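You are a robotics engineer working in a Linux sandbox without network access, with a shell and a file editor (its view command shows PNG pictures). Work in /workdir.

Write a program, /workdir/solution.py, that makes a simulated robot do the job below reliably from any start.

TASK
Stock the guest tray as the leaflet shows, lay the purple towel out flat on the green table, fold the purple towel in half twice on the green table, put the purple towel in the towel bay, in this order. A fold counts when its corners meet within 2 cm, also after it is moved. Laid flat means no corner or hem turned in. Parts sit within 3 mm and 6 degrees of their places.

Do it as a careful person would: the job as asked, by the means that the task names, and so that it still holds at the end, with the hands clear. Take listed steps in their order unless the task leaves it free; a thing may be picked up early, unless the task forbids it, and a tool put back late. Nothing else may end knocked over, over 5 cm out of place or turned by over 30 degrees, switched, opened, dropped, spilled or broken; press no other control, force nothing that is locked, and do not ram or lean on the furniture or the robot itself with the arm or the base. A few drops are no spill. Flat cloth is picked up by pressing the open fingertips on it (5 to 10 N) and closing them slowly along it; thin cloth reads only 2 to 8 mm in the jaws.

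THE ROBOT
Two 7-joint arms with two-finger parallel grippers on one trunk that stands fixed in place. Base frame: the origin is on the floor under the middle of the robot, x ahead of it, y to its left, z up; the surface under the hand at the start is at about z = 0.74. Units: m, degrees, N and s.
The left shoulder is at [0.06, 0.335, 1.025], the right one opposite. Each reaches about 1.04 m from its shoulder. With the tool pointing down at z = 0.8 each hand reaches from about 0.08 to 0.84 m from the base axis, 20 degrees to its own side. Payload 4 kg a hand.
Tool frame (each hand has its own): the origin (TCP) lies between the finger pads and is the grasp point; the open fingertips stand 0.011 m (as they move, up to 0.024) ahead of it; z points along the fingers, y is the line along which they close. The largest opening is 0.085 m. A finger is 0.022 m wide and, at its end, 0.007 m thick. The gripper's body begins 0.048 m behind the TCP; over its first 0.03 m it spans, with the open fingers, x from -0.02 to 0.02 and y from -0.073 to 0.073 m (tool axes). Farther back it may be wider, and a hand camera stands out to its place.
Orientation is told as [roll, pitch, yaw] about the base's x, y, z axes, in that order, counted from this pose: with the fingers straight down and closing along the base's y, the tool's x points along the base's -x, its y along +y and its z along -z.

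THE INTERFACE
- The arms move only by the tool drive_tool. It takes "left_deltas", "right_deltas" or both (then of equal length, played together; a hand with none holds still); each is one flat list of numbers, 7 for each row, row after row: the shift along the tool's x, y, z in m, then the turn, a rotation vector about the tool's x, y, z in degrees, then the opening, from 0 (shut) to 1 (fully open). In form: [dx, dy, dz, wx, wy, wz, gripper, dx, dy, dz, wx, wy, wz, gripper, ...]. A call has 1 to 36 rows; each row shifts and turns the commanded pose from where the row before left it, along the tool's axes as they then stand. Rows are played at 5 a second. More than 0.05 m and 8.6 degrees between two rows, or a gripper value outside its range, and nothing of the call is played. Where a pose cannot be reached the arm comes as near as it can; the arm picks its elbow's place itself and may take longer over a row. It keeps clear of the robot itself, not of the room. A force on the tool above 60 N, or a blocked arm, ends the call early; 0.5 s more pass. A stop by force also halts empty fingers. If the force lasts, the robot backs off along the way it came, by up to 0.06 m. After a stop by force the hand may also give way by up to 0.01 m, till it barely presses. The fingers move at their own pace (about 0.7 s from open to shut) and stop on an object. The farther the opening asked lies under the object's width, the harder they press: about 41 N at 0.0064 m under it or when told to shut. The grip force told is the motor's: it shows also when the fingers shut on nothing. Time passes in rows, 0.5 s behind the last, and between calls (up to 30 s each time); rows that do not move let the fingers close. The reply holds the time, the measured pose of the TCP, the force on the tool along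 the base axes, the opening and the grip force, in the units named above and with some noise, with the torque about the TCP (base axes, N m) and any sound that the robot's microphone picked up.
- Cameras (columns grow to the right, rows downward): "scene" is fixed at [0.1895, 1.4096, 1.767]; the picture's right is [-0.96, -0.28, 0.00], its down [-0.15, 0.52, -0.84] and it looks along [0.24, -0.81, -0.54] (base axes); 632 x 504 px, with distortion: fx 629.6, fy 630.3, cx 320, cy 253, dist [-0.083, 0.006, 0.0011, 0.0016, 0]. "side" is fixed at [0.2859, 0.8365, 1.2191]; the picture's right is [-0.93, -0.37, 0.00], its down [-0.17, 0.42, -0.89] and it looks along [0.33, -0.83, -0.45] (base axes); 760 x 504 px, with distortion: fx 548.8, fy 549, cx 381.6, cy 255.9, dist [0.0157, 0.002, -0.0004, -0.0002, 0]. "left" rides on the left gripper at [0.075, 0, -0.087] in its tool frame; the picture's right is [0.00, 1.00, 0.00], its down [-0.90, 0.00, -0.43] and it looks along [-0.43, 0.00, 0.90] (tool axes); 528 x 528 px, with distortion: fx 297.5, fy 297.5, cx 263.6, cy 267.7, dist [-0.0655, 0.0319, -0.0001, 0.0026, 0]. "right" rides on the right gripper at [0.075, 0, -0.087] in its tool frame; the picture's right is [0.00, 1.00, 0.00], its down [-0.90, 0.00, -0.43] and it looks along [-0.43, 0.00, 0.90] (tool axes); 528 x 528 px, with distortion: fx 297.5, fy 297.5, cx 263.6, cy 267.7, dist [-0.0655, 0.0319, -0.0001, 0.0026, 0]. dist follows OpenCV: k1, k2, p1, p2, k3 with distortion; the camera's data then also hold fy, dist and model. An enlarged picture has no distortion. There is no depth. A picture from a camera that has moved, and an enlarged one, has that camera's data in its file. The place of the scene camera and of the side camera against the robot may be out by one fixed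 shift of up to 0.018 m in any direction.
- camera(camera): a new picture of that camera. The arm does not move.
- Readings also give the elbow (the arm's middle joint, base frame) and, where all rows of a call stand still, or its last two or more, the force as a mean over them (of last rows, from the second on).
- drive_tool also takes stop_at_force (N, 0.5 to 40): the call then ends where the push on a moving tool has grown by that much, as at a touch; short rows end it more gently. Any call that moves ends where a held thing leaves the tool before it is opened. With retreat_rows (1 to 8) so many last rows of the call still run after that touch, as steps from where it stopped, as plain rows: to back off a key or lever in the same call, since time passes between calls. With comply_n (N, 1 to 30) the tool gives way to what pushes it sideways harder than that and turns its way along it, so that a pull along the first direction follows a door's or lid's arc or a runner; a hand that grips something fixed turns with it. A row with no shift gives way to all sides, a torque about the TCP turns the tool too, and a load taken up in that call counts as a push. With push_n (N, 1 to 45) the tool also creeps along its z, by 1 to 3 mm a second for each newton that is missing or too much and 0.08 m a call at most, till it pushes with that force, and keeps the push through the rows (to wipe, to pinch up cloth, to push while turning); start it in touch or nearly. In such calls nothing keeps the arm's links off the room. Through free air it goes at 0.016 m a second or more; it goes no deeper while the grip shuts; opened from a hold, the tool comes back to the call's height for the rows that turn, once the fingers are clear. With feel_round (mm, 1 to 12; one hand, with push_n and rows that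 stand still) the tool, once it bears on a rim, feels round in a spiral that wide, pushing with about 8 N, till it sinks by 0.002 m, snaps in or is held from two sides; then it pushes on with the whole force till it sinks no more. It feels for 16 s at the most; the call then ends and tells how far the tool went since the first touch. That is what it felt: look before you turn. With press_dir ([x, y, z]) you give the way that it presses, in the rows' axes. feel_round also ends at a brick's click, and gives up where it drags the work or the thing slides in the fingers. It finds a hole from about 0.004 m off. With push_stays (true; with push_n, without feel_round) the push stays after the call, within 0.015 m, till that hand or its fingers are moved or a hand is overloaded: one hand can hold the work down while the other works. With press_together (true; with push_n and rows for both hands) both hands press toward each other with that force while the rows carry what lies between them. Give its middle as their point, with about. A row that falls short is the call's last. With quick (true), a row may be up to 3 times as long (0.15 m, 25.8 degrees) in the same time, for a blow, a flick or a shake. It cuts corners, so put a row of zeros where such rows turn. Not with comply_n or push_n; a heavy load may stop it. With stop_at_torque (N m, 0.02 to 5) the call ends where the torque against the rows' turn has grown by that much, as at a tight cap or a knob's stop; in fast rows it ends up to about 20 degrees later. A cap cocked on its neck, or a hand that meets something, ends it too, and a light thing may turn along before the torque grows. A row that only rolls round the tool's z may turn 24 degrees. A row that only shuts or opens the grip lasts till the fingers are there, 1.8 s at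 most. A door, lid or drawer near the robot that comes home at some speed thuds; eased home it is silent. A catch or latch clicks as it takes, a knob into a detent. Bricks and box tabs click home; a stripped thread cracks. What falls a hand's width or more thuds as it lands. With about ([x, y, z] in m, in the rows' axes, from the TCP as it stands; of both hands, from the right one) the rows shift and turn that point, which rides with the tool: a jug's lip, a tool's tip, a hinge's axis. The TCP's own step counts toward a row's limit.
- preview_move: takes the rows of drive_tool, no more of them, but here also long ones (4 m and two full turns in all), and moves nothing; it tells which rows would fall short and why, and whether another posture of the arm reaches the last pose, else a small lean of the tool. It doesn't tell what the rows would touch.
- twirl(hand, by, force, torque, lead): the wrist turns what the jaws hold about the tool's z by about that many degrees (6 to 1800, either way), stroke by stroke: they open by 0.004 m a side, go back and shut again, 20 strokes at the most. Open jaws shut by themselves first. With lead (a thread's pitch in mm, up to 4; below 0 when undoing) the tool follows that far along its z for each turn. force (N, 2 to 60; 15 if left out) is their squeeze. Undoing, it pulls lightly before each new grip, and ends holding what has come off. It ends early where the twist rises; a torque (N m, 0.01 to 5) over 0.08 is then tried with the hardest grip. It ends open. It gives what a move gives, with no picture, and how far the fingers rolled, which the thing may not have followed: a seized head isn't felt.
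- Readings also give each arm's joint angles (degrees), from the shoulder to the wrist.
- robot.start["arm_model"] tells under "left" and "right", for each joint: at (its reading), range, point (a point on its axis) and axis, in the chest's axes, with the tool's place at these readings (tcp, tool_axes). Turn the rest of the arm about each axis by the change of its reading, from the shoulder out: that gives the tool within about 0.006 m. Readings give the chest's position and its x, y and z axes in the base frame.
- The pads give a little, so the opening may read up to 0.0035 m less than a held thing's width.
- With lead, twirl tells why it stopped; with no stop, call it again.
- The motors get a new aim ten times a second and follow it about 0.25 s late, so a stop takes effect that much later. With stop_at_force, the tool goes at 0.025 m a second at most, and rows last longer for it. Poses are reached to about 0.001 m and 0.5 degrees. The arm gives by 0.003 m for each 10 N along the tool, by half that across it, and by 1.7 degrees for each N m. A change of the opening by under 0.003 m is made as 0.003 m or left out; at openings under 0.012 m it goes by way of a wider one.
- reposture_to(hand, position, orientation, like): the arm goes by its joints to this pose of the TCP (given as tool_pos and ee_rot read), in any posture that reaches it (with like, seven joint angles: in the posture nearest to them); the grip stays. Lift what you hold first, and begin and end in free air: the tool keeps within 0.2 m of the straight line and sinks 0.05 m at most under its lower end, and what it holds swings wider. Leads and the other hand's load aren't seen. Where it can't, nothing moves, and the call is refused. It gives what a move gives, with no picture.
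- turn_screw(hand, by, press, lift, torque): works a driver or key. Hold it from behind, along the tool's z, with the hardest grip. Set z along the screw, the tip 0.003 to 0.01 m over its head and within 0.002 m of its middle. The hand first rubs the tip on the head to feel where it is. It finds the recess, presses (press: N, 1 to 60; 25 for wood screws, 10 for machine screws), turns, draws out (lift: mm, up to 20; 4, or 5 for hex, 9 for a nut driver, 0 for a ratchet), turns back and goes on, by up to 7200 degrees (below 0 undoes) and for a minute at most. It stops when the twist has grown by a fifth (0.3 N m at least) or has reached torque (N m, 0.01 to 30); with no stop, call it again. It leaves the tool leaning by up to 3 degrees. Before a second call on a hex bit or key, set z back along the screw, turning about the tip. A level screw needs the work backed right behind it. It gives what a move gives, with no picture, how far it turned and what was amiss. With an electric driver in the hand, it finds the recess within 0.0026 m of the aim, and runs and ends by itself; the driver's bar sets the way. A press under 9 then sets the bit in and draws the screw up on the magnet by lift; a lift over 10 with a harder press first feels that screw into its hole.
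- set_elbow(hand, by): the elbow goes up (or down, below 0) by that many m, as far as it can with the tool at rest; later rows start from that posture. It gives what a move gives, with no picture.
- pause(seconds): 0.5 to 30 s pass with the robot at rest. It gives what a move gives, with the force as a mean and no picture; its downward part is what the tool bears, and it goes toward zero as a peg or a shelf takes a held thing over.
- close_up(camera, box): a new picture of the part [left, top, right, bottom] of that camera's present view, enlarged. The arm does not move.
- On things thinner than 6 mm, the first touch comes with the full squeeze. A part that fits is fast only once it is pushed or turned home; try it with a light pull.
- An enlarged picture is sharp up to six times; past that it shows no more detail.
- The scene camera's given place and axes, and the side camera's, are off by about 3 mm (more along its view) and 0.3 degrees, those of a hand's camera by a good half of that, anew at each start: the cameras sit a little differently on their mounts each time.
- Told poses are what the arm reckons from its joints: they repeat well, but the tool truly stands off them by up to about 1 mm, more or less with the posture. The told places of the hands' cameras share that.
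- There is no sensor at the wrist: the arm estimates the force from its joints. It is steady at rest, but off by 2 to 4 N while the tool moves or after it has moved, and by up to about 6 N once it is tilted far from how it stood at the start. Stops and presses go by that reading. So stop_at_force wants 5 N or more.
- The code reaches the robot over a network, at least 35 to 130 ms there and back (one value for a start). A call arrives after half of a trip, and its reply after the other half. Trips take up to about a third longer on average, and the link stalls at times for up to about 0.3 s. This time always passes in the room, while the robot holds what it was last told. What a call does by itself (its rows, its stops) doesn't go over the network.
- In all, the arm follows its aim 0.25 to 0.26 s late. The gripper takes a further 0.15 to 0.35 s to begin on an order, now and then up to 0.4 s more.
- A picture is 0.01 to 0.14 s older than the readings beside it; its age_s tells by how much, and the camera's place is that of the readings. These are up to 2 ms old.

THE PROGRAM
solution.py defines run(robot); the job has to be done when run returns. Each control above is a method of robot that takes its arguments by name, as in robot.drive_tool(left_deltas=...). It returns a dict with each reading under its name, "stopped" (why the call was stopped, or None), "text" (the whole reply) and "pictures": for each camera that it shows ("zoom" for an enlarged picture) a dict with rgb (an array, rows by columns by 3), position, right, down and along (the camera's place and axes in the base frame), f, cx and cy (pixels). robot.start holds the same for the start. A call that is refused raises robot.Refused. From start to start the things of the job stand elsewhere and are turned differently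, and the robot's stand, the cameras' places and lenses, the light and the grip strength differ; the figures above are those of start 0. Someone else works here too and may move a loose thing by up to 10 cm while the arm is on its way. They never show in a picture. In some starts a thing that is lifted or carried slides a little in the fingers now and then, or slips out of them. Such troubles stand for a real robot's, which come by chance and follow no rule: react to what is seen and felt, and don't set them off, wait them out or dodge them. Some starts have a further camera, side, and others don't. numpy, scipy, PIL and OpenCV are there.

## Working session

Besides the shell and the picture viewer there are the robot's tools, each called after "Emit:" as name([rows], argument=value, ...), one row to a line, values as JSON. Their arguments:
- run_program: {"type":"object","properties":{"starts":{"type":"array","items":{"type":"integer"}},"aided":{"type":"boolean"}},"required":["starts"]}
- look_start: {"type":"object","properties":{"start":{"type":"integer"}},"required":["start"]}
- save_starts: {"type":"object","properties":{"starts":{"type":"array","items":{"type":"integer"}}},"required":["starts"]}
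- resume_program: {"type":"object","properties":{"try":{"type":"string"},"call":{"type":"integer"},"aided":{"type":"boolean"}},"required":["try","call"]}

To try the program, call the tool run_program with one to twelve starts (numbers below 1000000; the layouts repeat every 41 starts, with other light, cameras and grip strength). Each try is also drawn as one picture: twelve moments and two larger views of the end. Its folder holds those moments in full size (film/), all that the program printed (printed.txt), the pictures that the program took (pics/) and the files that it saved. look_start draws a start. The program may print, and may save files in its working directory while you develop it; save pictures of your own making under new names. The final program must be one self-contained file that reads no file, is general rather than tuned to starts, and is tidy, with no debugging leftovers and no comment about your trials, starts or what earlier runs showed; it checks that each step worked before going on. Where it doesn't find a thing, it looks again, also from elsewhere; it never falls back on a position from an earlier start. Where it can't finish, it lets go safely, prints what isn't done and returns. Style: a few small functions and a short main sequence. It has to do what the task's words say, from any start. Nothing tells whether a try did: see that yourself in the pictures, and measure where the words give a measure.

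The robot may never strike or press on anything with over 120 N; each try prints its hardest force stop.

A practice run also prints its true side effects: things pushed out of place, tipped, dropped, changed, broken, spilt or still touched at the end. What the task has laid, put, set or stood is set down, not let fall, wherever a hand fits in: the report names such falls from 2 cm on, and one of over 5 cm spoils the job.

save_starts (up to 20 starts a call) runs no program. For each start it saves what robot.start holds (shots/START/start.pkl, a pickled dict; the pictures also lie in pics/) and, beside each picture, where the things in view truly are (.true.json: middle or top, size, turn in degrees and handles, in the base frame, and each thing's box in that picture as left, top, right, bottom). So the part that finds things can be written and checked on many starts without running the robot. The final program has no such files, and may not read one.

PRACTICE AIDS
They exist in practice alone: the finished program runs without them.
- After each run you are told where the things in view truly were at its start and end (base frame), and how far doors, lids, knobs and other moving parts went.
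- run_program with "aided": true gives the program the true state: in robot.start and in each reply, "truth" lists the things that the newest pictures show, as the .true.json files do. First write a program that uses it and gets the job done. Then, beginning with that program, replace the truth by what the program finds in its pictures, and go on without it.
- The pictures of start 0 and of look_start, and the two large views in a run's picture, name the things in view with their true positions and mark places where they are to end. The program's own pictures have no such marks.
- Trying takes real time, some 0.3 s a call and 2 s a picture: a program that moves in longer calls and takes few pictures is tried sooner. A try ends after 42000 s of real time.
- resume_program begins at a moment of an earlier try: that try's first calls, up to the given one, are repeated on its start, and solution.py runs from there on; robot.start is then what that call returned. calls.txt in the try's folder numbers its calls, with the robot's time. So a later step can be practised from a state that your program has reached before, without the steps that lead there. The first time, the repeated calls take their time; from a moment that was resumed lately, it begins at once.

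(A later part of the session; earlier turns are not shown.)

```bash
cd /workdir && cat src/a_geometry.py src/b_motion.py src/z_main.py src/y_dev.py; cat dev/tx.py dev/un.py dev/sub.py
```

```text
"""Stock the guest tray, then flatten, fold and stow the towel.

The left hand fetches each part to a free spot of the table, and the right hand seats it in the
tray. Everything is located by fitting shape models to the pictures of the hand cameras.
Units are metres, degrees and newtons; poses are 4 x 4 matrices in the base frame.
"""
import copy
import itertools
from contextlib import suppress
from dataclasses import dataclass, replace
from functools import cached_property, lru_cache
from operator import itemgetter

import cv2
import numpy as np
from scipy import ndimage
from scipy.spatial.transform import Rotation

X, Y, Z = np.eye(3)
TABLE = 0.74
JAWS = 0.085
DOWN = np.diag([-1.0, 1.0, -1.0])


class Trouble(Exception):
    """A step did not work out; the scene has to be looked at again."""


# ---------------------------------------------------------------- geometry

def unit(v):
    return v / np.maximum(np.linalg.norm(v, axis=-1, keepdims=True), 1e-12)


def flat(v):
    return np.asarray(v, float) * (1, 1, 0)


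def distance(a, b):
    return float(np.linalg.norm(np.asarray(a) - b))


def heading(v):
    return np.degrees(np.arctan2(v[1], v[0]))


def nearest_turn(angle, to):
    """The same direction as this angle, within half a turn of another."""
    return to + (angle - to + 180) % 360 - 180


def angle_between(a, b):
    return np.degrees(np.arccos(np.clip(unit(a) @ unit(b), -1, 1)))


def turn(axis, degrees=1.0):
    return Rotation.from_rotvec(np.asarray(axis, float) * degrees, degrees=True).as_matrix()


def rotvec(rotation):
    return Rotation.from_matrix(rotation).as_rotvec(degrees=True)


def pose(position=(0, 0, 0), rotation=np.eye(3)):
    result = np.eye(4)
    result[:3, :3], result[:3, 3] = rotation, position
    return result


def place(frame, points):
    return np.asarray(points) @ frame[:3, :3].T + frame[:3, 3]


def moved(frame, shift):
    return pose(shift) @ frame


def inverse(frame):
    return np.linalg.inv(frame)


def swing(start, end):
    """The shortest rotation, as a vector in degrees, that takes one direction to another."""
    return unit(np.cross(start, end)) * angle_between(start, end)


def tilt_of(frame):
    return angle_between(frame[:3, 2], Z)


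def lies(frame):
    return abs(frame[2, 2]) < 0.5


def levelled(rotation):
    """The nearest rotation that has one of its axes upright."""
    axis = rotation[:, abs(rotation[2]).argmax()]
    return turn(swing(axis, Z * np.sign(axis[2]))) @ rotation


def tool_pose(position, yaw, lean=(0, 0, 0)):
    return pose(position, turn(lean) @ turn(Z, yaw) @ DOWN)


def yaw_and_lean(tool):
    lean = swing(-Z, tool[:3, 2])
    return heading(turn(lean).T @ tool[:3, :3] @ -X), lean


# ---------------------------------------------------------------- moving the arms

UPPER_ARM, FOREARM, WRIST_TO_TOOL = 0.421, 0.314, 0.3095


def tip_ahead(width):
    """How far the fingertips stand ahead of the tool point at this opening."""
    return 0.024 - 0.013 * (width / JAWS) ** 2


class Hand:
    """One arm: the pose that it was last sent to, and the rows that wait to be played."""

    def __init__(self, arms, name, side):
        self.arms, self.name, self.side = arms, name, side
        self.shoulder = np.array([0.06, 0.335 * side, 1.025])
        self.opening = min(self.reading('width'), JAWS)
        self.load = self.held = None  # the part in the jaws, and its pose in the tool's frame
        self.resume()

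    @property
    def other(self):
        return self.arms.hands[self.side > 0]

    def reading(self, what):
        return self.arms.latest[f'{self.name}_{what}']

    def measured(self):
        rotation = Rotation.from_euler('xyz', self.reading('ee_rot'), degrees=True).as_matrix()
        return pose(self.reading('tool_pos'), rotation @ DOWN)

    def holds(self):
        return self.reading('grip_force') > 5 and self.reading('width') > self.opening + 0.001

    def resume(self):
        """Carry on from where the arm really is."""
        self.rows, self.aim = [], self.measured()
        self.yaw = self.unwound(self.aim, self.reading('joint angles')[6])

    def wrist_and_elbow(self, tool):
        """Where they are from the shoulder at this pose, with the elbow up."""
        arm = tool[:3, 3] - WRIST_TO_TOOL * tool[:3, 2] - self.shoulder
        along = min((arm @ arm + UPPER_ARM ** 2 - FOREARM ** 2) / (2 * np.linalg.norm(arm)), UPPER_ARM)
        return arm, unit(arm) * along + unit(Z - unit(arm) * unit(arm)[2]) * np.sqrt(UPPER_ARM ** 2 - along ** 2)

    def posture(self, tool):
        """Bearing, span, wrist bend, forearm roll and wrist winding at this pose, with the elbow up."""
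        arm, elbow = self.wrist_and_elbow(tool)
        hinge = np.cross(tool[:3, 2], arm - elbow) @ tool[:3, :3]
        winding = nearest_turn(self.side * (90 - heading(hinge)), 15)
        roll = angle_between(tool[:3, :3] @ hinge, np.cross(arm, Z))
        return heading(arm), np.linalg.norm(arm), angle_between(arm - elbow, tool[:3, 2]), roll, winding

    def unwound(self, tool, winding=15):
        """The yaw of a pose, counted so that the wrist is wound about this much there."""
        bearing, *_, exact = self.posture(tool)
        return nearest_turn(yaw_and_lean(tool)[0], bearing + 180 - self.side * nearest_turn(exact, winding))

    def reaches(self, tool):
        _, span, bend, roll, winding = self.posture(tool)
        return 0.275 < span < 0.72 and 18 < bend < 110 and roll < 85 and -158 < winding < 178

    def path(self, start, yaw, goal, stride, rows=1):
        """Evenly spaced poses from start (at this unwound yaw) to goal, and the yaw at the end."""
        end = self.unwound(goal)
        if abs(nearest_turn(end, yaw) - yaw) < 5:
            end = nearest_turn(end, yaw)
        lean, last_lean = yaw_and_lean(start)[1], yaw_and_lean(goal)[1]
        turning = np.hypot(end - yaw, distance(lean, last_lean)) * 1.06
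        count = int(max(rows, np.ceil(distance(start[:3, 3], goal[:3, 3]) / stride), np.ceil(turning / 8)))
        return [tool_pose(start[:3, 3] + (goal[:3, 3] - start[:3, 3]) * t, yaw + (end - yaw) * t,
                          lean + (last_lean - lean) * t) for t in np.arange(1, count + 1) / count], end

    def step(self, goal, opening=None):
        """Queue one row."""
        change = inverse(self.aim) @ goal
        self.opening = self.opening if opening is None else float(np.clip(opening, 0, JAWS))
        self.rows.append([*change[:3, 3], *rotvec(change[:3, :3]), self.opening / JAWS])
        self.aim = goal

    def go(self, goal, opening=None, stride=0.045, rows=1):
        """Queue a straight move."""
        poses, self.yaw = self.path(self.aim, self.yaw, goal, stride, rows)
        for each in poses:
            self.step(each, opening)
        return self

    def shift(self, by, opening=None, stride=0.045):
        return self.go(moved(self.aim, by), opening, stride)

    def grip(self, opening):
        self.step(self.aim, opening)
        self.play()

    def reposture(self, tool):
        """Go to a pose by the joints, ending with the elbow up."""
        bearing, _, bend, _, winding = self.posture(tool)
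        angles = Rotation.from_matrix(tool[:3, :3] @ DOWN).as_euler('xyz', degrees=True)
        self.arms.call('reposture_to', hand=self.name, position=tool[:3, 3].tolist(), orientation=angles.tolist(),
                       like=[-float(bearing), 20, 0, 80, 0, float(bend), float(winding)])
        self.resume()

    def play(self, **options):
        return self.arms.play(**options)

    def arrive(self):
        """Run the queued rows, and raise the elbow again if it has sunk on the way."""
        self.play()
        sunk = self.shoulder[2] + self.wrist_and_elbow(self.aim)[1][2] - self.reading('elbow')[2]
        if sunk > 0.035:
            note('elbow', self.name, round(sunk, 3), self.reading('joint angles'))  #dev
            with suppress(Trouble):
                self.arms.call('set_elbow', hand=self.name, by=float(sunk))
            self.resume()
            note('   ->', self.reading('joint angles'))  #dev


class Arms:
    """Plays the queued rows of both hands together and keeps the newest readings."""

    def __init__(self, robot):
        self.robot, self.latest = robot, robot.start
        self.left, self.right = self.hands = Hand(self, 'left', 1), Hand(self, 'right', -1)

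    def call(self, control, **arguments):
        try:
            reply = getattr(self.robot, control)(**arguments)
        except self.robot.Refused as refusal:
            for hand in self.hands:
                hand.resume()
            raise Trouble(f'{control} was refused: {refusal}') from refusal
        self.latest = reply if 'left_tool_pos' in reply else self.latest
        return reply

    def play(self, **options):
        """Run the queued rows. With options the tool may feel its way; tells why it stopped."""
        inject(self, options)  #dev
        movers = [hand for hand in self.hands if hand.rows]
        stopped = None
        while not stopped and any(hand.rows for hand in movers):
            count = min(36, max(len(hand.rows) for hand in movers))
            deltas = {}
            for hand in movers:
                rows = (hand.rows + [[0] * 6 + [hand.opening / JAWS]] * count)[:count]
                deltas[f'{hand.name}_deltas'] = [float(value) for row in rows for value in row]
                hand.rows = hand.rows[count:]
            stopped = self.call('drive_tool', **deltas, **options)['stopped']
        for hand in movers:
            error = inverse(hand.aim) @ hand.measured()
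            if not options and (np.linalg.norm(error[:3, 3]) > 0.012 or np.linalg.norm(rotvec(error[:3, :3])) > 5):
                stopped = stopped or f'the {hand.name} hand fell short'
            hand.resume()
        if stopped and 'force on the tool changed' not in stopped and 'feel_round' not in options: note('stopped:', stopped, [l for l in self.latest['text'].split('\n') if 'reach' in l])  #dev
        if stopped and not options:
            raise Trouble(stopped)
        return stopped



# ---------------------------------------------------------------- the job

def free_hand(scene, hand):
    """Set down whatever the hand holds, and draw the open jaws back."""
    with suppress(Trouble):
        hand.resume()
        hand.arrive()
    for _ in range(2):
        if hand.holds() and isinstance(hand.load, Part):
            with suppress(Trouble):
                put_aside(scene, hand)
                hand.play()
    if hand.holds():
        hand.shift(Z * (TABLE - hand.aim[2, 3]), stride=0.004).play(stop_at_force=6)
    if hand.load:
        hand.load.frame, hand.load.lost, hand.load.fell_at = None, True, hand.aim[:3, 3]
        hand.load = None
    if hand.aim[2, 3] < 1:
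        hand.grip(max(hand.reading('width') + PUT_ROOM, 0.025))
        hand.go(within_reach(hand, backed(hand.aim, 0.05)), stride=0.02).play()


def free_hands(scene):
    """Empty both hands and park them. Each gets a second turn, since one may be in the other's way."""
    for action, hand in itertools.product((free_hand, park, park), scene.arms.hands):
        with suppress(Trouble):
            action(scene, hand)


def persist(scene, attempts, step, *arguments):
    """Do a step; after trouble, free the hands, look at everything afresh and try again."""
    for attempt in range(attempts):
        try:
            if attempt:
                free_hands(scene)
                scene.survey(scene.tour())
                dump(scene)  #dev
            return step(scene, *arguments)
        except (Trouble, ValueError) as trouble:
            note('Trouble:', repr(trouble) if isinstance(trouble, Trouble) else traceback.format_exc())  #dev
            print(f'Trouble: {trouble}')
    raise Trouble('too many attempts')


def run(robot):
    scene = Scene(Arms(robot))
    watch(scene)  #dev
    steps = [(f'seat the {part.name}', 12, stock, part) for part in scene.parts]
    steps += [('lay the towel flat and fold it', 4, fold_toward), ('fold the towel again', 4, fold_across),
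              ('put the towel in the bay', 4, stow)]
    if DEV['only']: steps = [step for step in steps if any(word in step[0] for word in DEV['only'])]  #dev
    steps = [(step[0], min(step[1], DEV['attempts']), *step[2:]) for step in steps]  #dev
    try:
        scene.settle_in()
        dump(scene)  #dev
        while steps:
            persist(scene, *steps[0][1:])
            steps.pop(0)
    except (Trouble, ValueError) as trouble:
        print(f'Stopped ({trouble}). Not done: ' + '; '.join(step[0] for step in steps))
    free_hands(scene)
    note('end')  #dev
import time, pickle, traceback  #dev
DEV = {'n': 0, 't0': time.time(), 'scene': None, 'last': {}}  #dev
def show(T):  #dev
    return '%s yaw %.1f tilt %.1f' % (np.round(T[:3, 3] * 1000, 1), heading(T[:3, 0]), angle_between(T[:3, 2], Z))  #dev
def note(*a):  #dev
    s = DEV['scene']  #dev
    if s: print('[%d %.0f %.0f]' % (DEV['n'], s.arms.latest['clock'], time.time() - DEV['t0']), *a, file=open('log.txt', 'a'), flush=True)  #dev
def watch(scene):  #dev
    DEV['rng'] = np.random.default_rng(int(abs(sum(scene.arms.latest['left_tool_pos'])) * 1e4)); DEV['scene'] = scene; call = scene.arms.call  #dev
    choose(scene)  #dev
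    def spy(control, **k):  #dev
        DEV['n'] += 1; r = call(control, **k)  #dev
        if control == 'camera': DEV['shot'] = r['pictures'][k['camera']]  #dev
        for t in r.get('truth') or []:  #dev
            if 'centre' in t:  #dev
                old = DEV['last'].setdefault(t['name'], []); held = [h.load.name for h in scene.arms.hands if h.load]  #dev
                if old and min(distance(o, t['centre']) for o in old) > 0.01 and not held and DEV['n'] > 3 and 'towel' not in t['name']: note('TRUTH moved', t['name'], t['centre'], t.get('yaw'), t.get('tilt'))  #dev
                old.append(t['centre'])  #dev
                if 'lid' in t['name'] and t.get('tilt', 0) > 100: DEV['flipped'] = True  #dev
        DEV['truth'] = r.get('truth') or DEV.get('truth'); DEV['all'] = (DEV.get('all', []) + [(DEV['n'], r.get('truth'))] * (control == 'camera'))[-6:]  #dev
        return r  #dev
    scene.arms.call = spy  #dev
def truly(scene, part, frame):  #dev
    m = place(frame, part.shape.middle); ts = [t for t in DEV.get('truth') or [] if 'centre' in t and 'size' in t and abs(t['size'][0] - part.shape.size[0]) < 0.0016 and abs(t['size'][2] - part.shape.size[2]) < 0.002]  #dev
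    if not ts: return ''  #dev
    t = min(ts, key=lambda t: distance(m, t['centre'])); return 'TRUE err %s yaw %s tilt %s z %s' % (np.round((m - t['centre']) * 1000, 1), t['yaw'], t['tilt'], t['centre'][2])  #dev
def keep(view, name, items):  #dev
    s = DEV['scene']  #dev
    pickle.dump(dict(truth=DEV.get('truth'), widths={h.name: h.reading('width') for h in s.arms.hands}, rgb=np.uint8(np.clip(view.rgb * 200, 0, 255)), position=view.position, matrix=view.matrix, free=np.packbits(view.free), items=[([k for k, v in globals().items() if v is a][0], b) for a, b in items], held={h.name: h.held for h in s.arms.hands}, tools={h.name: h.measured() for h in s.arms.hands}), open('v%03d_%s.pkl' % (DEV['n'], name.replace(' ', '')), 'wb'))  #dev
def rel(F, E, axes):  #dev
    return '%s r%s' % (np.round((F[:3, 3] - E[:3, 3]) @ axes * 1000, 1), np.round(rotvec(F[:3, :3] @ E[:3, :3].T) @ axes, 1))  #dev
def dump(scene):  #dev
    pickle.dump(dict(all=DEV.get('all'), latest={k: v for k, v in scene.arms.latest.items() if k != 'pictures'}, things=[(t.name, t.frame, t.lost, getattr(t, 'seated', None)) for t in [scene.tray, scene.board, scene.leaflet, *scene.parts]], holders=[t.frame for t in scene.holders], maps=[np.packbits(m > 0) for m in (scene.table, scene.bare, scene.towel)], mounts={h.name: m for h, m in scene.mounts.items()}, balances={h.name: m for h, m in scene.balances.items()}), open('s%03d.pkl' % DEV['n'], 'wb'))  #dev
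def tnote(tag, what=None, views=None):  #dev
    s = DEV['scene']  #dev
    if not s: return  #dev
    if DEV['film'] and not views and (DEV['film'] is True or tag in DEV['film']):  #dev
        p = s.arms.robot.start['pictures']; cam = 'side' if 'side' in p else 'scene'; p = p[cam]  #dev
        low = min(s.arms.hands, key=lambda h: h.aim[2, 3]).aim[:3, 3]; c = np.array([p['right'], p['down'], p['along']]) @ (low - (0, 0, 0.04) - p['position'])  #dev
        u, v, h = p['f'] * c[0] / c[2] + p['cx'], p['f'] * c[1] / c[2] + p['cy'], p['f'] * 0.15 / c[2]; H, W = p['rgb'].shape[:2]  #dev
        with suppress(Trouble): cv2.imwrite('t%03d_%s.jpg' % (DEV['n'], tag.replace(' ', '')), cv2.resize(s.arms.call('close_up', camera=cam, box=[int(max(0, u - 1.3 * h)), int(max(0, v - h)), int(min(W, u + 1.3 * h)), int(min(H, v + h))])['pictures']['zoom']['rgb'][..., 2::-1], (416, 320), interpolation=cv2.INTER_AREA))  #dev
    if not views and tag in DEV.get('own', ()):  #dev
        h = min(s.arms.hands, key=lambda h: h.aim[2, 3]); cv2.imwrite('t%03d_%s.jpg' % (DEV['n'], tag.replace(' ', '')), s.arms.call('camera', camera=h.name)['pictures'][h.name]['rgb'][:440, :, 2::-1])  #dev
    t = [t for t in DEV.get('truth') or [] if t['name'] == 'purple towel' and 'own_corners' in t]  #dev
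    note('TOWEL', tag, *([np.int32(np.round(what.corners[:, :2] * 1000)).tolist(), np.int32(what.lengths * 1000), round(what.area, 4)] if views else [what or '']))  #dev
    if t: note('   true', np.int32(np.round(np.array(t[0]['own_corners']) * 1000)).tolist(), t[0]['lies_open'], t[0]['top_z'])  #dev
    if views: pickle.dump(dict(true=t and t[0]['own_corners'], towel=GRID[s.towel].mean(0), views=[(np.uint8(np.clip(v.rgb * 200, 0, 255)), v.position, v.matrix, np.packbits(v.free)) for v in views]), open('w%03d.pkl' % DEV['n'], 'wb'))  #dev
    if views:  #dev
        c = what.middle; g = c + np.arange(0.2, -0.2, -0.001)[:, None, None] * X + np.arange(0.2, -0.2, -0.001)[:, None] * Y + 0.01 * Z  #dev
        im = np.uint8(np.clip(overhead(views, [v.rgb * v.free[..., None] for v in views], g[..., None, :].repeat(1, 2)[:, :, 0]) if 0 else sum(sample(v.rgb * v.free[..., None], v.project(g)) for v in views) / np.maximum(sum(v.sees(g) * 1.0 for v in views), 1)[..., None], 0, 1) * 255).copy()  #dev
        px = lambda q: (int(200 - (q[1] - c[1]) * 1000), int(200 - (q[0] - c[0]) * 1000))  #dev
        for q in what.corners: cv2.circle(im, px(q), 3, (255, 255, 0), 1)  #dev
        for q in (t[0]['own_corners'] if t else []): cv2.circle(im, px(q), 2, (255, 0, 0), -1)  #dev
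        cv2.imwrite('t%03d_%s.jpg' % (DEV['n'], tag), im[..., ::-1])  #dev
def fault(part):  #dev
    if part.shape in (DISH, LID) and DEV['rng'].random() < DEV['faults'] and not DEV.get(part.name): DEV[part.name] = 1; note('INJECT fault', part.name); return True  #dev
def inject(arms, options):  #dev
    for hand in arms.hands:  #dev
        if DEV.get('fresh') and isinstance(hand.load, Part) and hand.rows:  #dev
            DEV['fresh'] = False; k = int(DEV['rng'].integers(5, 15)); n = DEV.setdefault('slips ' + hand.load.name, [0])  #dev
            if DEV.get('flip') and hand.load.shape is LID and n[0] < 4 and not DEV.get('flipped') and len(hand.rows) > k + 1 and DEV['rng'].random() < 0.7:  #dev
                n[0] += 1; k = int(DEV['rng'].integers(4, len(hand.rows) - 1)); g = hand.rows[k][6]; rows = hand.rows[:k] + [[0, 0, -0.02, 0, 0, 0, g]] * 2 + [[0, 0, 0, 0, 8.5, 0, g]] * 9 + [[0, 0, 0, 0, 0, 0, 0.9]] * 4 + [[0, 0, 0, 0, -8.5, 0, 0.9]] * 9; hand.opening = 0.9 * JAWS  #dev
                for i in range(0, len(rows), 36): arms.call('drive_tool', **{hand.name + '_deltas': [float(v) for r in rows[i:i + 36] for v in r]})  #dev
                hand.resume(); note('INJECT flip', hand.name, 'row', k, show(hand.aim @ hand.held)); raise Trouble('injected slip')  #dev
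            if DEV['rng'].random() < DEV['slips'] and len(hand.rows) > k + 1 and n[0] < 2:  #dev
                n[0] += 1; rows = hand.rows[:k] + [r[:6] + [min(1, r[6] + 0.15)] for r in hand.rows[k:k + 2]]; hand.opening = rows[-1][6] * JAWS  #dev
                arms.call('drive_tool', **{hand.name + '_deltas': [float(v) for r in rows for v in r]}); hand.resume()  #dev
                note('INJECT slip', hand.load.name, 'row', k, show(hand.aim @ hand.held)); raise Trouble('injected slip')  #dev
def mm(a): return np.int32(np.round(np.array(a) * 1000)).tolist()  #dev
# towel experiments, one line a try. Offsets in mm (toward near edge, toward open end) from corner C
import sys,re,glob,numpy as np
def events(d):
    T=open(d+'/log.txt').read(); L=T.split('\n'); ev=[]
    for a,b in zip(L,L[1:]):
        m=re.search(r'\[(\d+) .*TOWEL (\w+)',a)
        if m and 'true' in b: ev.append((m.group(2),np.array(eval(re.search(r'true (\[\[.*\]\])',b).group(1)),float),a,int(m.group(1))))
    return T,ev
def rel(q,o,ref=None): return (q[:,:2]-(q[2,:2] if ref is None else ref))@np.array([[o[1],-o[0]],o]).T
def worst(q):
    D=np.linalg.norm(q[:,None]-q[None],axis=-1); return max(D[0,1],D[2,3],D[0,3],D[1,2]),D.max()
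s=lambda q,k=(0,1,3):' '.join('%3d,%3d'%tuple(np.round(q[i])) for i in k)
def one(d):
    T,ev=events(d); r=dict(name=d.split('/')[-1].replace('_start','_'),var=(re.findall(r'VAR (.*)',T) or [''])[0].replace("'",'').replace(': ','=').replace('0.0','.0'),draws=sum(e[0]=='laid' for e in ev),trouble=len(re.findall('Trouble:',T)))
    m=re.findall(r'AIM (\[\[.*\]\]) (\w)\w* (\S+)',T); t=[i for i,e in enumerate(ev) if e[0]=='turned']
    if m and len(t)>1:
        p=np.array(eval(m[-1][0]),float)[:,:2]; o=(p[1]-p[0])/np.linalg.norm(p[1]-p[0]); i=t[-1]; c0=ev[i-2][1]
        r.update(hand=m[-1][1]+m[-1][2],strip=np.vstack([rel(c0,o,c0[1,:2])[:1],rel(c0,o)[3:]]),w=re.findall(r"', ([0-9.]+)",ev[i-1][2])[0])
        mid=(p[2]+p[3]+o*45)/2; r['aim']=rel(np.array([c0[1,:2]-2*o*((c0[1,:2]-mid)@o)+(p[3]-p[2])-o*((p[3]-p[2])@o)]),o,c0[2,:2])[0]
        r['fold']=rel(ev[i+1][1],o); r['z']=ev[i+1][1][:,2]-740
    m=re.findall(r'outward \[(.*)\]',T); st=[e for e in ev if e[0]=='stowed']
    if m and st: r['bay']=rel(st[-1][1],np.array(list(map(float,m[-1].split())))[:2]); r['zb']=st[-1][1][:,2]-745
    return r
def load(runs): return [one(d) for run in runs for d in sorted(glob.glob(f'/workdir/runs/{run}_start*'))]
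if __name__=='__main__':
    for r in load(sys.argv[1:]):
        print(r['name'].ljust(7),'d%d T%d'%(r['draws'],r['trouble']),end=' ')
        if 'fold' in r: print(r['hand'].ljust(3),'AB,DC',s(r['strip'],(0,1)),'| aim',s([r['aim']],(0,)),'| ABD',s(r['fold']),'zB%3d'%r['z'][1],'[%2d %2d]'%worst(r['fold']),end=' ')
        if 'bay' in r: print('| bay',s(r['bay']),'zB%3d'%r['zb'][1],'[%2d %2d]'%worst(r['bay']),end=' ')
        print(r['var'])
import numpy as np
R={1025:(20,[0.616,-0.471],[[0.572,-0.573,0.757],[0.577,-0.568,0.766],[0.579,-0.569,0.748],[0.582,-0.572,0.753]]),
1067:(103,[0.706,-0.48],[[0.639,-0.562,0.759],[0.638,-0.556,0.765],[0.644,-0.564,0.748],[0.645,-0.574,0.753]]),
1109:(-97,[0.449,-0.487],[[0.368,-0.563,0.757],[0.373,-0.561,0.765],[0.372,-0.559,0.748],[0.375,-0.566,0.753]]),
1277:(-89,[0.492,-0.447],[[0.417,-0.525,0.759],[0.44,-0.526,0.771],[0.42,-0.529,0.748],[0.42,-0.53,0.754]]),
1116:(-48,[0.611,-0.603],[[0.601,-0.715,0.758],[0.586,-0.709,0.769],[0.6,-0.702,0.748],[0.602,-0.71,0.753]]),
1242:(-46,[0.616,-0.624],[[0.503,-0.622,0.757],[0.511,-0.622,0.767],[0.513,-0.615,0.748],[0.507,-0.621,0.752]]),
1039:(-7,[0.647,-0.492],[[0.562,-0.558,0.758],[0.566,-0.554,0.765],[0.563,-0.557,0.748],[0.565,-0.563,0.753]]),
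1123:(77,[0.626,-0.323],[[0.532,-0.383,0.758],[0.535,-0.382,0.765],[0.544,-0.38,0.748],[0.537,-0.388,0.753]]),
1130:(-34,[0.561,-0.412],[[0.449,-0.427,0.756],[0.462,-0.405,0.768],[0.454,-0.414,0.748],[0.454,-0.413,0.754]]),
1256:(-32,[0.46,-0.594],[[0.353,-0.629,0.757],[0.36,-0.624,0.771],[0.362,-0.621,0.748],[0.354,-0.627,0.752]]),
1228:(89,[0.695,-0.367],[[0.618,-0.442,0.759],[0.618,-0.441,0.765],[0.621,-0.438,0.748],[0.619,-0.447,0.753]]),
1270:(105,[0.803,-0.425],[[0.744,-0.518,0.757],[0.74,-0.516,0.763],[0.748,-0.513,0.748],[0.756,-0.52,0.752]])}
def show(R):
  for s,(yaw,m,q) in R.items():
    q=np.array(q)*1000; d=q[:,:2].mean(0)-np.array(m)*1000; a=np.degrees(np.arctan2(d[1],d[0]))+45
    a2=yaw+90*round((a-yaw)/90); o=np.array([np.cos(np.radians(a2)),np.sin(np.radians(a2))])
    r=(q[:,:2]-q[2,:2])@np.array([[o[1],-o[0]],o]).T; D=np.linalg.norm(r[:,None]-r[None],axis=-1)
    print(s,'ABD',' '.join('%3d,%3d'%tuple(np.round(r[i])) for i in (0,1,3)),'zB',int(q[1,2]-745),'[%2d %2d]'%(max(D[0,1],D[2,3],D[0,3],D[1,2]),D.max()),'out',a2,round(a-a2))
if __name__=='__main__': show(R)
def sub(p,a,b):
    p='/workdir/src/'+p; s=open(p).read(); assert s.count(a)==1,(p,a,s.count(a)); open(p,'w').write(s.replace(a,b))
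def func(p,name,new):
    """replace a top-level def (or method when name is indented)"""
    import re
    p='/workdir/src/'+p; s=open(p).read(); ind=len(name)-len(name.lstrip())
    m=re.search(r'^%sdef %s\(.*\n(?:(?:%s.*|\s*)\n)*'%(' '*ind,name.strip(),' '*(ind+1)),s+'\n',re.M); assert m,(p,name)
    body=m.group(0); tail=body[len(body.rstrip('\n')):]
    open(p,'w').write((s[:m.start()]+(new.strip('\n')+tail if new.strip() else '')+s[m.end():]).rstrip('\n')+'\n')
```

```bash
cd /workdir && cat src/f_planning.py; cat src/e_scene.py
```

```text
# ---------------------------------------------------------------- planning

BACK_OFF = 0.065
PICK_ROOM, PUT_ROOM = 0.016, 0.009  # how much wider than a part the jaws open
APART = 0.21  # how far a working hand keeps from the parked one
LEANS = sorted([*range(-165, 181, 15), -23, 23], key=abs)
RIGHTING = pose(0.023 * X, turn(Y, 60)) @ pose(-0.023 * X)  # a lid that is let go leaning like this tips onto its foot


@lru_cache(maxsize=None)
def hand_points(millimetres):
    """Points all over the gripper's surface at this opening."""
    points = []
    for low, high in hand_blocks(millimetres / 1000):
        spacing = 0.007 if high[2] > -0.02 else 0.014
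        grid = np.array(list(itertools.product(*(np.linspace(a, b, 2 + int((b - a) / spacing)) for a, b in zip(low, high)))))
        points.append(grid[(np.isclose(grid, low) | np.isclose(grid, high)).any(1)])
    return np.vstack(points)


def backed(tool, by=BACK_OFF):
    return tool @ pose(-Z * by)


def at_least(tool, height):
    return moved(tool, Z * max(0, height - tool[2, 3]))


class Obstacles:
    """Everything known to be in a hand's way, as boxes and upright cylinders."""

    def __init__(self, scene, but=None, towel=False):
        self.blocks = [(pose((0, 0, -0.5)), np.array([0.17, 0.6, 0.4]), 0)]  # the robot's own stand
        for thing in [scene.tray, scene.board, scene.leaflet, *scene.holders, *scene.parts]:
            if thing.frame is not None and thing is not but:
                for block in thing.shape.blocks or thing.shape.solids:
                    half = np.ptp(block, axis=0) / 2
                    self.add(thing.frame @ pose(block.min(0) + half), half, 0 if thing.shape.symmetry else half[0])
        if towel and scene.towel.any():
            middle, size, yaw = cv2.minAreaRect(np.float32(GRID[scene.towel][:, :2]))
            self.add(pose((*middle, TABLE), turn(Z, yaw)), np.array([size[0] / 2, size[1] / 2, 0.04]), 0.02)

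    def add(self, frame, half, corner):
        self.blocks.append((inverse(frame), half, corner))

    def gaps(self, points):
        """How near the points come to the table and to each block."""
        middle = (points.min(0) + points.max(0)) / 2
        radius = distance(points.max(0), middle)
        gaps = [points[:, 2].min() - TABLE]
        for into, half, corner in self.blocks:
            if np.linalg.norm(np.maximum(abs(place(into, middle)) - half, 0)) < radius + 0.03:
                x, y, z = (abs(place(into, points)) - half + (corner, corner, 0)).T
                side = np.hypot(np.maximum(x, 0), np.maximum(y, 0)) - corner
                gaps.append(np.hypot(np.maximum(side, 0), np.maximum(z, 0)).min())
        return np.array(gaps)


def routes(hand, goal):
    """The corners of ways to a pose: straight ones and then ones that swing aside, the lowest first."""
    aside = np.cross(Z, unit(flat(goal[:3, 3] - hand.aim[:3, 3])))
    for detour, height in itertools.product((0, 0.1, -0.1), np.arange(min(hand.aim[2, 3], goal[2, 3]), 1.16, 0.015)):
        over = at_least(goal, height)
        via = moved(over, detour * aside)
        if not detour or keeps_its_side(hand, via):
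            yield [within_reach(hand, corner) for corner in (at_least(hand.aim, height), via, over, goal)]


def travel(scene, hand, goal, opening=None):
    """Queue a move to a pose, by the first route that passes everything."""
    obstacles = Obstacles(scene, but=hand.load, towel=True)
    points = hand_points(round(1000 * max(hand.opening, opening or 0)))
    if hand.load:
        load = hand.load.shape
        points = np.vstack([points, place(hand.held, load.points[::3]), place(hand.held, (load.points[::3] + load.middle) / 2)])

    def gap(tool):
        return min(obstacles.gaps(place(tool, points)).min(), hand.posture(tool)[1] - 0.24)

    def passes(route, margin):
        start, yaw = hand.aim, hand.yaw
        for corner, need in zip(route, (min(margin, gap(start)) - 0.003, margin, margin, min(margin, gap(goal)) - 0.003)):
            way, yaw = hand.path(start, yaw, corner, 0.02)
            if any(gap(tool) < need for tool in way):
                return False
            start = corner
        return True

    clear = (route for margin in (0.018, 0.006) for route in routes(hand, goal) if passes(route, margin))
    route = next(clear, None) or [within_reach(hand, corner) for corner in (at_least(hand.aim, 1.15), at_least(goal, 1.15), goal)]
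    if len(route) < 4 or not passes(route, 0.018) or not np.allclose(route[1], route[2]): note('ROUTE', hand.name, len(route), [mm(c[:3, 3]) for c in route], round(gap(hand.aim), 3), round(gap(goal), 3))  #dev
    for corner in route:
        if not np.allclose(corner, hand.aim, atol=1e-5):
            hand.go(corner, opening, 0.025 if hand.load else 0.045).step(hand.aim)
    return hand


def within_reach(hand, tool):
    """The pose, drawn in toward the shoulder if the arm is too short for it."""
    while hand.posture(tool)[1] > 0.73:
        tool = moved(tool, 0.003 * unit(flat(hand.shoulder - backed(tool, WRIST_TO_TOOL)[:3, 3])))
    return tool


def keeps_its_side(hand, tool):
    ends = place(tool, [0 * Z, -WRIST_TO_TOOL * Z])
    return (hand.side * (ends[:, 1] - PARKING[hand.other.name][1])).min() > APART


def park(scene, hand):
    spot = scene.lookout(hand, PARKING[hand.name])
    if not np.allclose(hand.aim, spot, atol=0.02):
        travel(scene, hand, spot, JAWS)
    hand.arrive()


@dataclass
class Plan:
    """A way to move a part: the tool's pose in the part's frame, and the part's pose at the end."""
    cost: float
    hand: Hand
    grip: np.ndarray
    width: float
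    goal: np.ndarray


def cheapest(plans):
    return min(plans, key=lambda plan: plan.cost, default=None)


def grips(part, lean):
    """(tool pose in the part's frame, width) for each direction in which the jaws can close on it."""
    sine, cosine, middle = abs(np.sin(np.radians(lean))), np.cos(np.radians(lean)), part.shape.middle
    tips = middle + (Z * (part.pinch + 8 * sine) / 1000 - middle) * cosine
    for angle in range(0, 360, 90 if part.shape.symmetry else 15):
        width = part.width / 1000 if part.width else part.shape.size[1 - angle // 90 % 2]
        past_axis = (min(width, 0.056) - 0.015) / 4 * sine ** 2
        if part.shape is LID and abs(lean) > 60:  # by its rim instead of its knob
            tips, width, past_axis = 0.0075 * Z, LID.size[0], 0.008
        yield backed(pose(tips, turn(Z, angle) @ turn(Y, lean) @ DOWN), tip_ahead(width) - past_axis), width


def standing(shape, start, spot, step):
    """The poses in which a part that comes from this pose can be let go, so that it stands on a spot."""
    lean = RIGHTING if shape is LID and tilt_of(start) > 60 else np.eye(4)
    return [pose(spot, turn(Z, yaw)) @ lean for yaw in range(0, 360, step)]


def settled(shape, frame):
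    """Where a part comes to rest that is let go in this pose."""
    return frame @ inverse(RIGHTING) if shape is LID and 45 < tilt_of(frame) < 75 else frame


class Planner:
    """Chooses how to take hold of one part, so that the hand is clear both there and at the goal."""

    def __init__(self, scene, part):
        self.scene, self.part, self.costs = scene, part, {}
        self.obstacles = Obstacles(scene, but=part)

    def cost(self, hand, tool, width, room):
        key = hand, width, room, (np.round(tool, 3) + 0.0).tobytes()
        if key not in self.costs:
            self.costs[key] = np.inf
            if tool[2, 2] < -0.45 and keeps_its_side(hand, tool) and hand.reaches(tool) and hand.reaches(backed(tool)):
                opened = hand_points(round(1000 * min(width + room, JAWS)))
                points = [place(backed(tool, by), opened) for by in (0, 0.03, BACK_OFF)]
                gaps = self.obstacles.gaps(np.vstack(points + [place(tool, hand_points(round(1000 * width)))]))
                if gaps.min() > 0.0008:
                    _, span, _, _, winding = hand.posture(tool)
                    self.costs[key] = (2 * np.square(np.maximum(1 - gaps / 0.015, 0)).sum()
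                                       + max(abs(winding) - 150, 0) / 30 + max(span - 0.69, 0) * 10)
        return self.costs[key]

    def viewing(self, tool, goal):
        """What it costs if the camera at this pose has a poor view of the seat and the tray."""
        camera, hole = place(tool, CAMERA_MOUNT) + Z * self.part.depth, goal[:3, 3] + Z * self.part.depth
        hidden = self.obstacles.gaps(np.linspace(camera, hole, 30)[:-6]).min() < 0.009
        off_axis = angle_between(tool[:3, :3] @ CAMERA_AXIS, hole - camera)
        return (2.5 * hidden + max(off_axis - 20, 0) / 3
                + angle_between(flat(tool[:3, 0]), flat(self.scene.tray.middle - hole)) / 90)

    def plans(self, hand, start, goals, seating=False):
        """The possible plans to take the part from a pose to one of the goals."""
        found = []
        for lean in LEANS:
            if found and cheapest(found).cost < abs(lean) / 15 + 1.5:
                break
            for grip, width in grips(self.part, lean):
                pick = start @ grip
                if abs(pick[2, 1]) > 0.4 or np.isinf(self.cost(hand, pick, width, PICK_ROOM)):
                    continue
                yaw = hand.unwound(pick)
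                cost = (self.cost(hand, pick, width, PICK_ROOM) + abs(lean) / 20 + abs(yaw - hand.yaw) / 500
                        + 2 * abs(pick[2, 1]) + max(angle_between(pick[:3, 2], -Z) - 45, 0) / 20)
                for goal in goals:
                    put = goal @ grip
                    total = cost + self.cost(hand, put, width, PUT_ROOM)
                    if np.isfinite(total):
                        total += abs(hand.unwound(put) - yaw) / 400 + (self.viewing(put, goal) if seating else 0)
                        found.append(Plan(total, hand, grip, width, goal))
        return found

    def to_seat(self, start):
        """The best plan for the right hand to take the part from this pose to its seat, if any."""
        seat, shape = self.scene.seat(self.part), self.part.shape
        goals = [seat @ pose(rotation=turn(Z, spin)) for spin in range(0, 360, 360 if shape.label else shape.symmetry or 15)]
        return cheapest(self.plans(self.scene.arms.right, start, goals, seating=True))

    def to_relay(self):
        """The best plan to stand the part where the right hand can take it on from, if any."""
        shape = self.part.shape
        for spot, hand in itertools.product(relay_spots(self.scene, self.part), self.scene.arms.hands):
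            goals = standing(shape, self.part.frame, spot, 15)
            plans = self.plans(hand, self.part.frame, goals)
            best = [cheapest(plan for plan in plans if plan.goal is goal) for goal in goals]
            best = sorted(filter(None, best), key=lambda plan: plan.cost)[:24 if shape.label else 12 if shape.symmetry else 1]
            options = [(plan.cost + onward.cost, plan) for plan in best if (onward := self.to_seat(settled(shape, plan.goal)))]
            if options:
                return min(options, key=by_score)[1]
        return None

    def to_turn_over(self):
        """The best plan to lay an awkward part down on its side, turned so that it can be stood up, if any."""
        hands, shape = self.scene.arms.hands, self.part.shape
        for spot in relay_spots(self.scene, self.part):
            upright = standing(shape, pose(spot, shape.sides[0]), spot, 45)
            options = []
            for yaw, tip in itertools.product(range(0, 360, 30), shape.sides):
                goals = [resting(shape, turn(Z, yaw) @ tip @ turn(Z, roll), spot, TABLE)
                         for roll in range(0, 360, 180 if shape.symmetry else 30)]
                there = cheapest(plan for hand in hands for plan in self.plans(hand, self.part.frame, goals))
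                onward = there and cheapest(plan for hand in hands for plan in self.plans(hand, there.goal, upright))
                options += [(there.cost + onward.cost, there)] if onward else []
            if options:
                return min(options, key=by_score)[1]
        return None


def relay_spots(scene, part):
    """Bare spots of the table that both hands reach, the roomiest first."""
    on_table = place(part.frame, part.shape.points)[:, 2].min() < TABLE + 0.003
    bare = scene.bare | (away_from(part.middle) < 0.04) & scene.table & ~scene.towel & on_table
    bare &= ~scene.tray.covers(GRID) & ~scene.board.covers(GRID)
    for other in scene.parts:
        if other is not part and other.frame is not None:
            bare &= away_from(other.middle) > 0.04
    room = ndimage.distance_transform_edt(ndimage.binary_closing(bare, iterations=2)) * CELL
    worth = np.minimum(room, 0.055) + 0.3 * np.minimum(ndimage.distance_transform_edt(scene.table) * CELL, 0.15)
    worth -= 0.04 * abs(GRID[..., 1] - (scene.tray.middle[1] + 0.42)) + 0.1 * np.maximum(GRID[..., 0] - 0.5, 0)
    for hand in scene.arms.hands:
        worth -= np.maximum(away_from(hand.shoulder) - 0.66, 0) + np.maximum(0.33 - away_from(hand.shoulder), 0)
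    worth[(room < 0.035) | (GRID[..., 1] > PARKING['left'][1] - APART - 0.02)] = -1
    for _ in range(3):
        spot = GRID[np.unravel_index(worth.argmax(), worth.shape)]
        if worth.max() > -1:
            yield spot
        worth[away_from(spot) < 0.06] = -1

# ---------------------------------------------------------------- the scene

@dataclass(eq=False)
class Thing:
    name: str
    shape: Shape
    frame: np.ndarray = None  # where it was last seen
    lost: bool = True

    @property
    def middle(self):
        return place(self.frame, self.shape.middle)

    def covers(self, points):
        """Whether points lie within its footprint."""
        if self.frame is None:
            return np.zeros(points.shape[:-1], bool)
        return (abs(place(inverse(self.frame), points)) < self.shape.size / 2)[..., :2].all(-1)


@dataclass(eq=False)
class Part(Thing):
    seat: tuple = None  # where it belongs, in the tray's frame (mm)
    rim: float = TRAY_TOP  # the height at which it enters its seat (mm)
    pinch: float = 0  # how high above its foot the fingertips end (mm)
    width: float = None  # what the jaws close on, if it is round (mm)
    seated: bool = False
    fell_at: np.ndarray = None  # where it slipped out of the fingers
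    missed_at: tuple = ()  # where it seemed to be, but was not to be had

    @property
    def depth(self):
        """How far it goes into its seat."""
        return (self.rim - self.seat[2]) / 1000

    @property
    def deep(self):
        """Whether its seat holds it upright; in a shallow one it can lie cocked."""
        return self.depth > 0.01

    def missed(self, why):
        """Note that it is not to be had where it seemed to be."""
        self.lost, self.missed_at = True, (*self.missed_at, self.middle)
        return Trouble(why)


def parts_in_order():
    """The leaflet's steps."""
    return [Part('cup', CUP, seat=(*CUP_HOLE, 14), pinch=52, width=56),
            Part('lid', LID, seat=(*CUP_HOLE, 83), rim=89, pinch=15.5, width=15),
            *[Part('toothbrush box', BOX, seat=(*slot, 5), pinch=126) for slot in BOX_SLOTS],
            Part('soap dish', DISH, seat=(*DISH_RECESS, 21), pinch=9),
            Part('soap', SOAP, seat=(*DISH_RECESS, 24), rim=39, pinch=16),
            Part('shampoo', BLUE_BOTTLE, seat=(*BOTTLE_HOLES[0], 5), pinch=50, width=30),
            Part('body wash', PINK_BOTTLE, seat=(*BOTTLE_HOLES[1], 5), pinch=50, width=30)]


def attitudes(shape):
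    """(odds, rotations, height of the floor) for the ways in which a part may stand, lie or lean, likeliest first."""
    ways = [(1, [np.eye(3)]), (0.9, shape.sides), (0.75, [turn(X, 180)])]
    ways += [(0.75, [turn(axis, tilt) for axis in ((Y, X) if shape.symmetry else (Y,))]) for tilt in (35, 60, 120)]
    floors = [(1, 0.005), (0.95, 0.025), (0.85, 0.015)]
    return sorted([(odds * less, tips, floor) for odds, tips in ways for less, floor in floors], key=by_score, reverse=True)


LOOKOUTS = [((0.41, 0.14), (0.41, -0.2)), ((0.61, 0.28), (0.63, -0.36)), ((0.45, 0.38), (0.48, -0.52))]
PARKING = {'left': (0.45, 0.38), 'right': (0.48, -0.52)}
TOUR_SHIFTS = [(0, 0), (0, -0.03), (0.02, -0.08), (-0.03, 0.07)]
LEVEL = (20, 20, 1, 0.2, 0.2, 5)
LOOSE = (10, 10, 4, 8, 8, 15)


class Scene:
    """What the hand cameras have shown of the table and the things on it."""

    def __init__(self, arms):
        self.arms = arms
        self.tray, self.board, self.leaflet = Thing('tray', TRAY), Thing('board', BOARD), Thing('leaflet', LEAFLET)
        self.parts = parts_in_order()
        self.holders = []
        self.mounts, self.balances = {}, {}
        self.table = self.bare = self.towel = np.zeros(GRID.shape[:2], bool)
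        self.tours, self.hem = 0, None

    def shoot(self, hand):
        picture = self.arms.call('camera', camera=hand.name)['pictures'][hand.name]
        hand.resume()
        return picture, hand.aim, min(hand.reading('width'), JAWS)

    def look(self, hand):
        return View(*self.shoot(hand), self.mounts[hand], self.balances[hand])

    def lookout(self, hand, spot, height=1.1):
        """A pose from which the hand's camera looks out over the table."""
        point = np.array([*spot, height])
        return tool_pose(point, heading(point - hand.shoulder) + 30 * hand.side)

    def tour(self):
        """Pictures from all lookouts, taken from somewhat other places on each tour."""
        shift = TOUR_SHIFTS[self.tours % len(TOUR_SHIFTS)]
        self.tours += 1
        shots = {hand: [] for hand in self.arms.hands}
        for spots in LOOKOUTS:
            for hand, spot in sorted(zip(self.arms.hands, spots), key=lambda pair: pair[0].side * pair[0].aim[1, 3]):
                travel(self, hand, self.lookout(hand, np.add(spot, shift)), JAWS).play()
            for hand in self.arms.hands:
                shots[hand].append(self.shoot(hand))
        return shots

    def settle_in(self):
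        """Take a known posture, calibrate both cameras and find everything."""
        for hand, spot in zip(self.arms.hands, LOOKOUTS[0]):
            hand.reposture(self.lookout(hand, spot))
        shots = self.tour()
        for hand, taken in shots.items():
            self.mounts[hand] = camera_mount(taken)
            table = np.median([View(*shot, self.mounts[hand]).table_colour() for shot in taken], axis=0)
            self.balances[hand] = np.array([0.6, 0.75, 0.66]) / table
        self.survey(shots)
        self.holders = [Thing('holder', HOLDER, part.frame) for part in self.parts if part.shape is BOX and not part.lost]

    def survey(self, shots):
        """Find everything in the pictures of a tour."""
        views = [View(*shot, self.mounts[hand], self.balances[hand]) for hand in shots for shot in shots[hand]]
        self.map_table(views)
        for thing in (self.tray, self.board):
            self.update(thing, views)
        if self.leaflet.lost:
            self.find_leaflet(views)
        for part in sorted(self.parts, key=lambda part: part.lost):
            if part.seated:
                part.frame = pose(self.seat(part)[:3, 3], part.frame[:3, :3])
            else:
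                self.update(part, views)

    def seat(self, part):
        return self.tray.frame @ pose(np.array(part.seat) / 1000)

    @property
    def bay(self):
        return self.tray.frame @ pose(np.array([*BAY, 5]) / 1000)

    def map_table(self, views):
        """Renew, where these views show it, the maps of the table top, its bare parts and the towel."""
        seen = np.any([view.sees(GRID) for view in views], axis=0)
        green = overhead(views, [view.coloured(TABLE_COLOUR) for view in views], GRID) > 0.3
        purple = overhead(views, [view.coloured(TOWEL_COLOUR) for view in views], GRID + 0.01 * Z) > 0.4
        if not self.table.any():
            hull = cv2.convexHull(cv2.findNonZero(np.uint8(largest(green))))
            self.table = cv2.fillConvexPoly(np.uint8(self.table), hull, 1) > 0
        self.bare = np.where(seen, green, self.bare) & self.table
        self.towel = largest(np.where(seen, purple, self.towel) & self.table)

    def find_leaflet(self, views):
        """Its foot is a line of its width, facing the robot, behind which the map of the table turns white."""
        white = overhead(views, [view.coloured(LEAFLET.colour) for view in views], GRID)
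        foot = (np.outer(np.linspace(-0.5, 0.5, 43), X) - Y / 2) * LEAFLET.size
        middles, best = GRID[::2, ::2][(self.table & (GRID[..., 0] > 0.55))[::2, ::2]], (0, None)
        for yaw in range(-130, -49, 2):
            behind, before = (on_grid(white, middles[:, None] + (foot + Y * by) @ turn(Z, yaw).T) for by in (0.009, -0.009))
            step = (behind - before).mean(1)
            best = max(best, (step.max(), pose(middles[step.argmax()], turn(Z, yaw))), key=by_score)
        note('leaflet', round(best[0], 2), best[1] is not None and show(best[1]))  #dev
        if best[0] > LIKELY:
            self.leaflet.frame, self.leaflet.lost = match(LEAFLET, [best[1]], views, 0.008, LEVEL)[1], False

    def others(self, part):
        """The parts that this one must not be taken for."""
        return [other for other in self.parts
                if other is not part and not other.lost and {other.shape, part.shape} != {DISH, SOAP}]

    def sightings(self, thing, views):
        """Matches for the tray or the board: first where it was, then farther off."""
        shape = thing.shape
        if thing.frame is None:
            yield max(search(shape, views, self.table, np.eye(3), TABLE, LEVEL, 3), key=by_score, default=(0, None))
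        else:
            views = [view.without(part for part in self.parts if part.seated) for view in views]
            yield match(shape, [thing.frame], views, 0.01, LEVEL)
            yield match(shape, rocked(shape, thing.frame, np.outer(range(-45, 46, 5), Z)), views, 0.13, LEVEL)

    def whereabouts(self, part):
        """For each cell of the table, how readily the part is believed to be there (0 to 1)."""
        odds = ndimage.binary_dilation(self.table, iterations=3) & ~self.leaflet.covers(GRID)
        odds = odds & (np.minimum(*(away_from(hand.shoulder) for hand in self.arms.hands)) < 0.88)
        if part.fell_at is not None:
            odds = odds * (0.75 + 0.25 / (1 + (away_from(part.fell_at) / 0.22) ** 4))
        for spot in part.missed_at:
            odds = odds * np.where(away_from(spot) < 0.03, 0.88, 1)
        return np.float32(odds)

    def find_part(self, part, views):
        """The best match for a part. Its score favours the place where the part was, and the likelier attitudes."""
        shape, others, zone = part.shape, self.others(part), self.whereabouts(part)
        shun = [other.middle for other in others]

        def weighed(score, frame):
            return frame is not None and score * on_grid(zone, place(frame, shape.middle)[None])[0], frame

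        best = 0, None
        if not part.lost:
            score, frame = match(shape.lit(part.frame), [part.frame], views, 0.012, LOOSE, shun)
            best = score * (1.25 if score > 0.55 else 1), frame
        if shape is LID and part.fell_at is not None:
            score, frame = match(shape, [self.seat(part) @ pose(Z * rise) for rise in (0, 0.005)], views, 0.015, LOOSE)
            best = max(best, weighed(0.9 * score * (score > 0.62), frame), key=by_score)
        views = [view.without(others) for view in views]
        for odds, tips, floor in attitudes(shape):
            if best[0] < min(SURE, 0.82 * odds):
                found = zip(*(search(shape, views, zone ** 4, tip, TABLE + floor, LOOSE, 8, shun) for tip in tips))
                score, frame = best_of(max((weighed(*each) for each in rivals), key=by_score) for rivals in found)
                best = max(best, (odds * score, frame), key=by_score)
        return best

    def update(self, thing, views):
        """Find a thing in these views. One that is out of their sight stays as it was known."""
        if thing.frame is not None and not thing.lost:
            points = place(thing.frame, thing.shape.points)
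            if max(view.sees(points).mean() for view in views) < 0.7:
                return
        score, frame = self.find_part(thing, views) if isinstance(thing, Part) else best_of(self.sightings(thing, views))
        note('update', thing.name, round(score, 2), frame is not None and show(frame))  #dev
        thing.lost = score < LIKELY
        if not thing.lost:
            thing.frame = by_print(thing.shape, frame, views) if lies(frame) else frame


def largest(mask):
    labels, count = ndimage.label(ndimage.binary_opening(mask))
    return labels == 1 + np.argmax(np.bincount(labels.ravel(), minlength=2)[1:])
```

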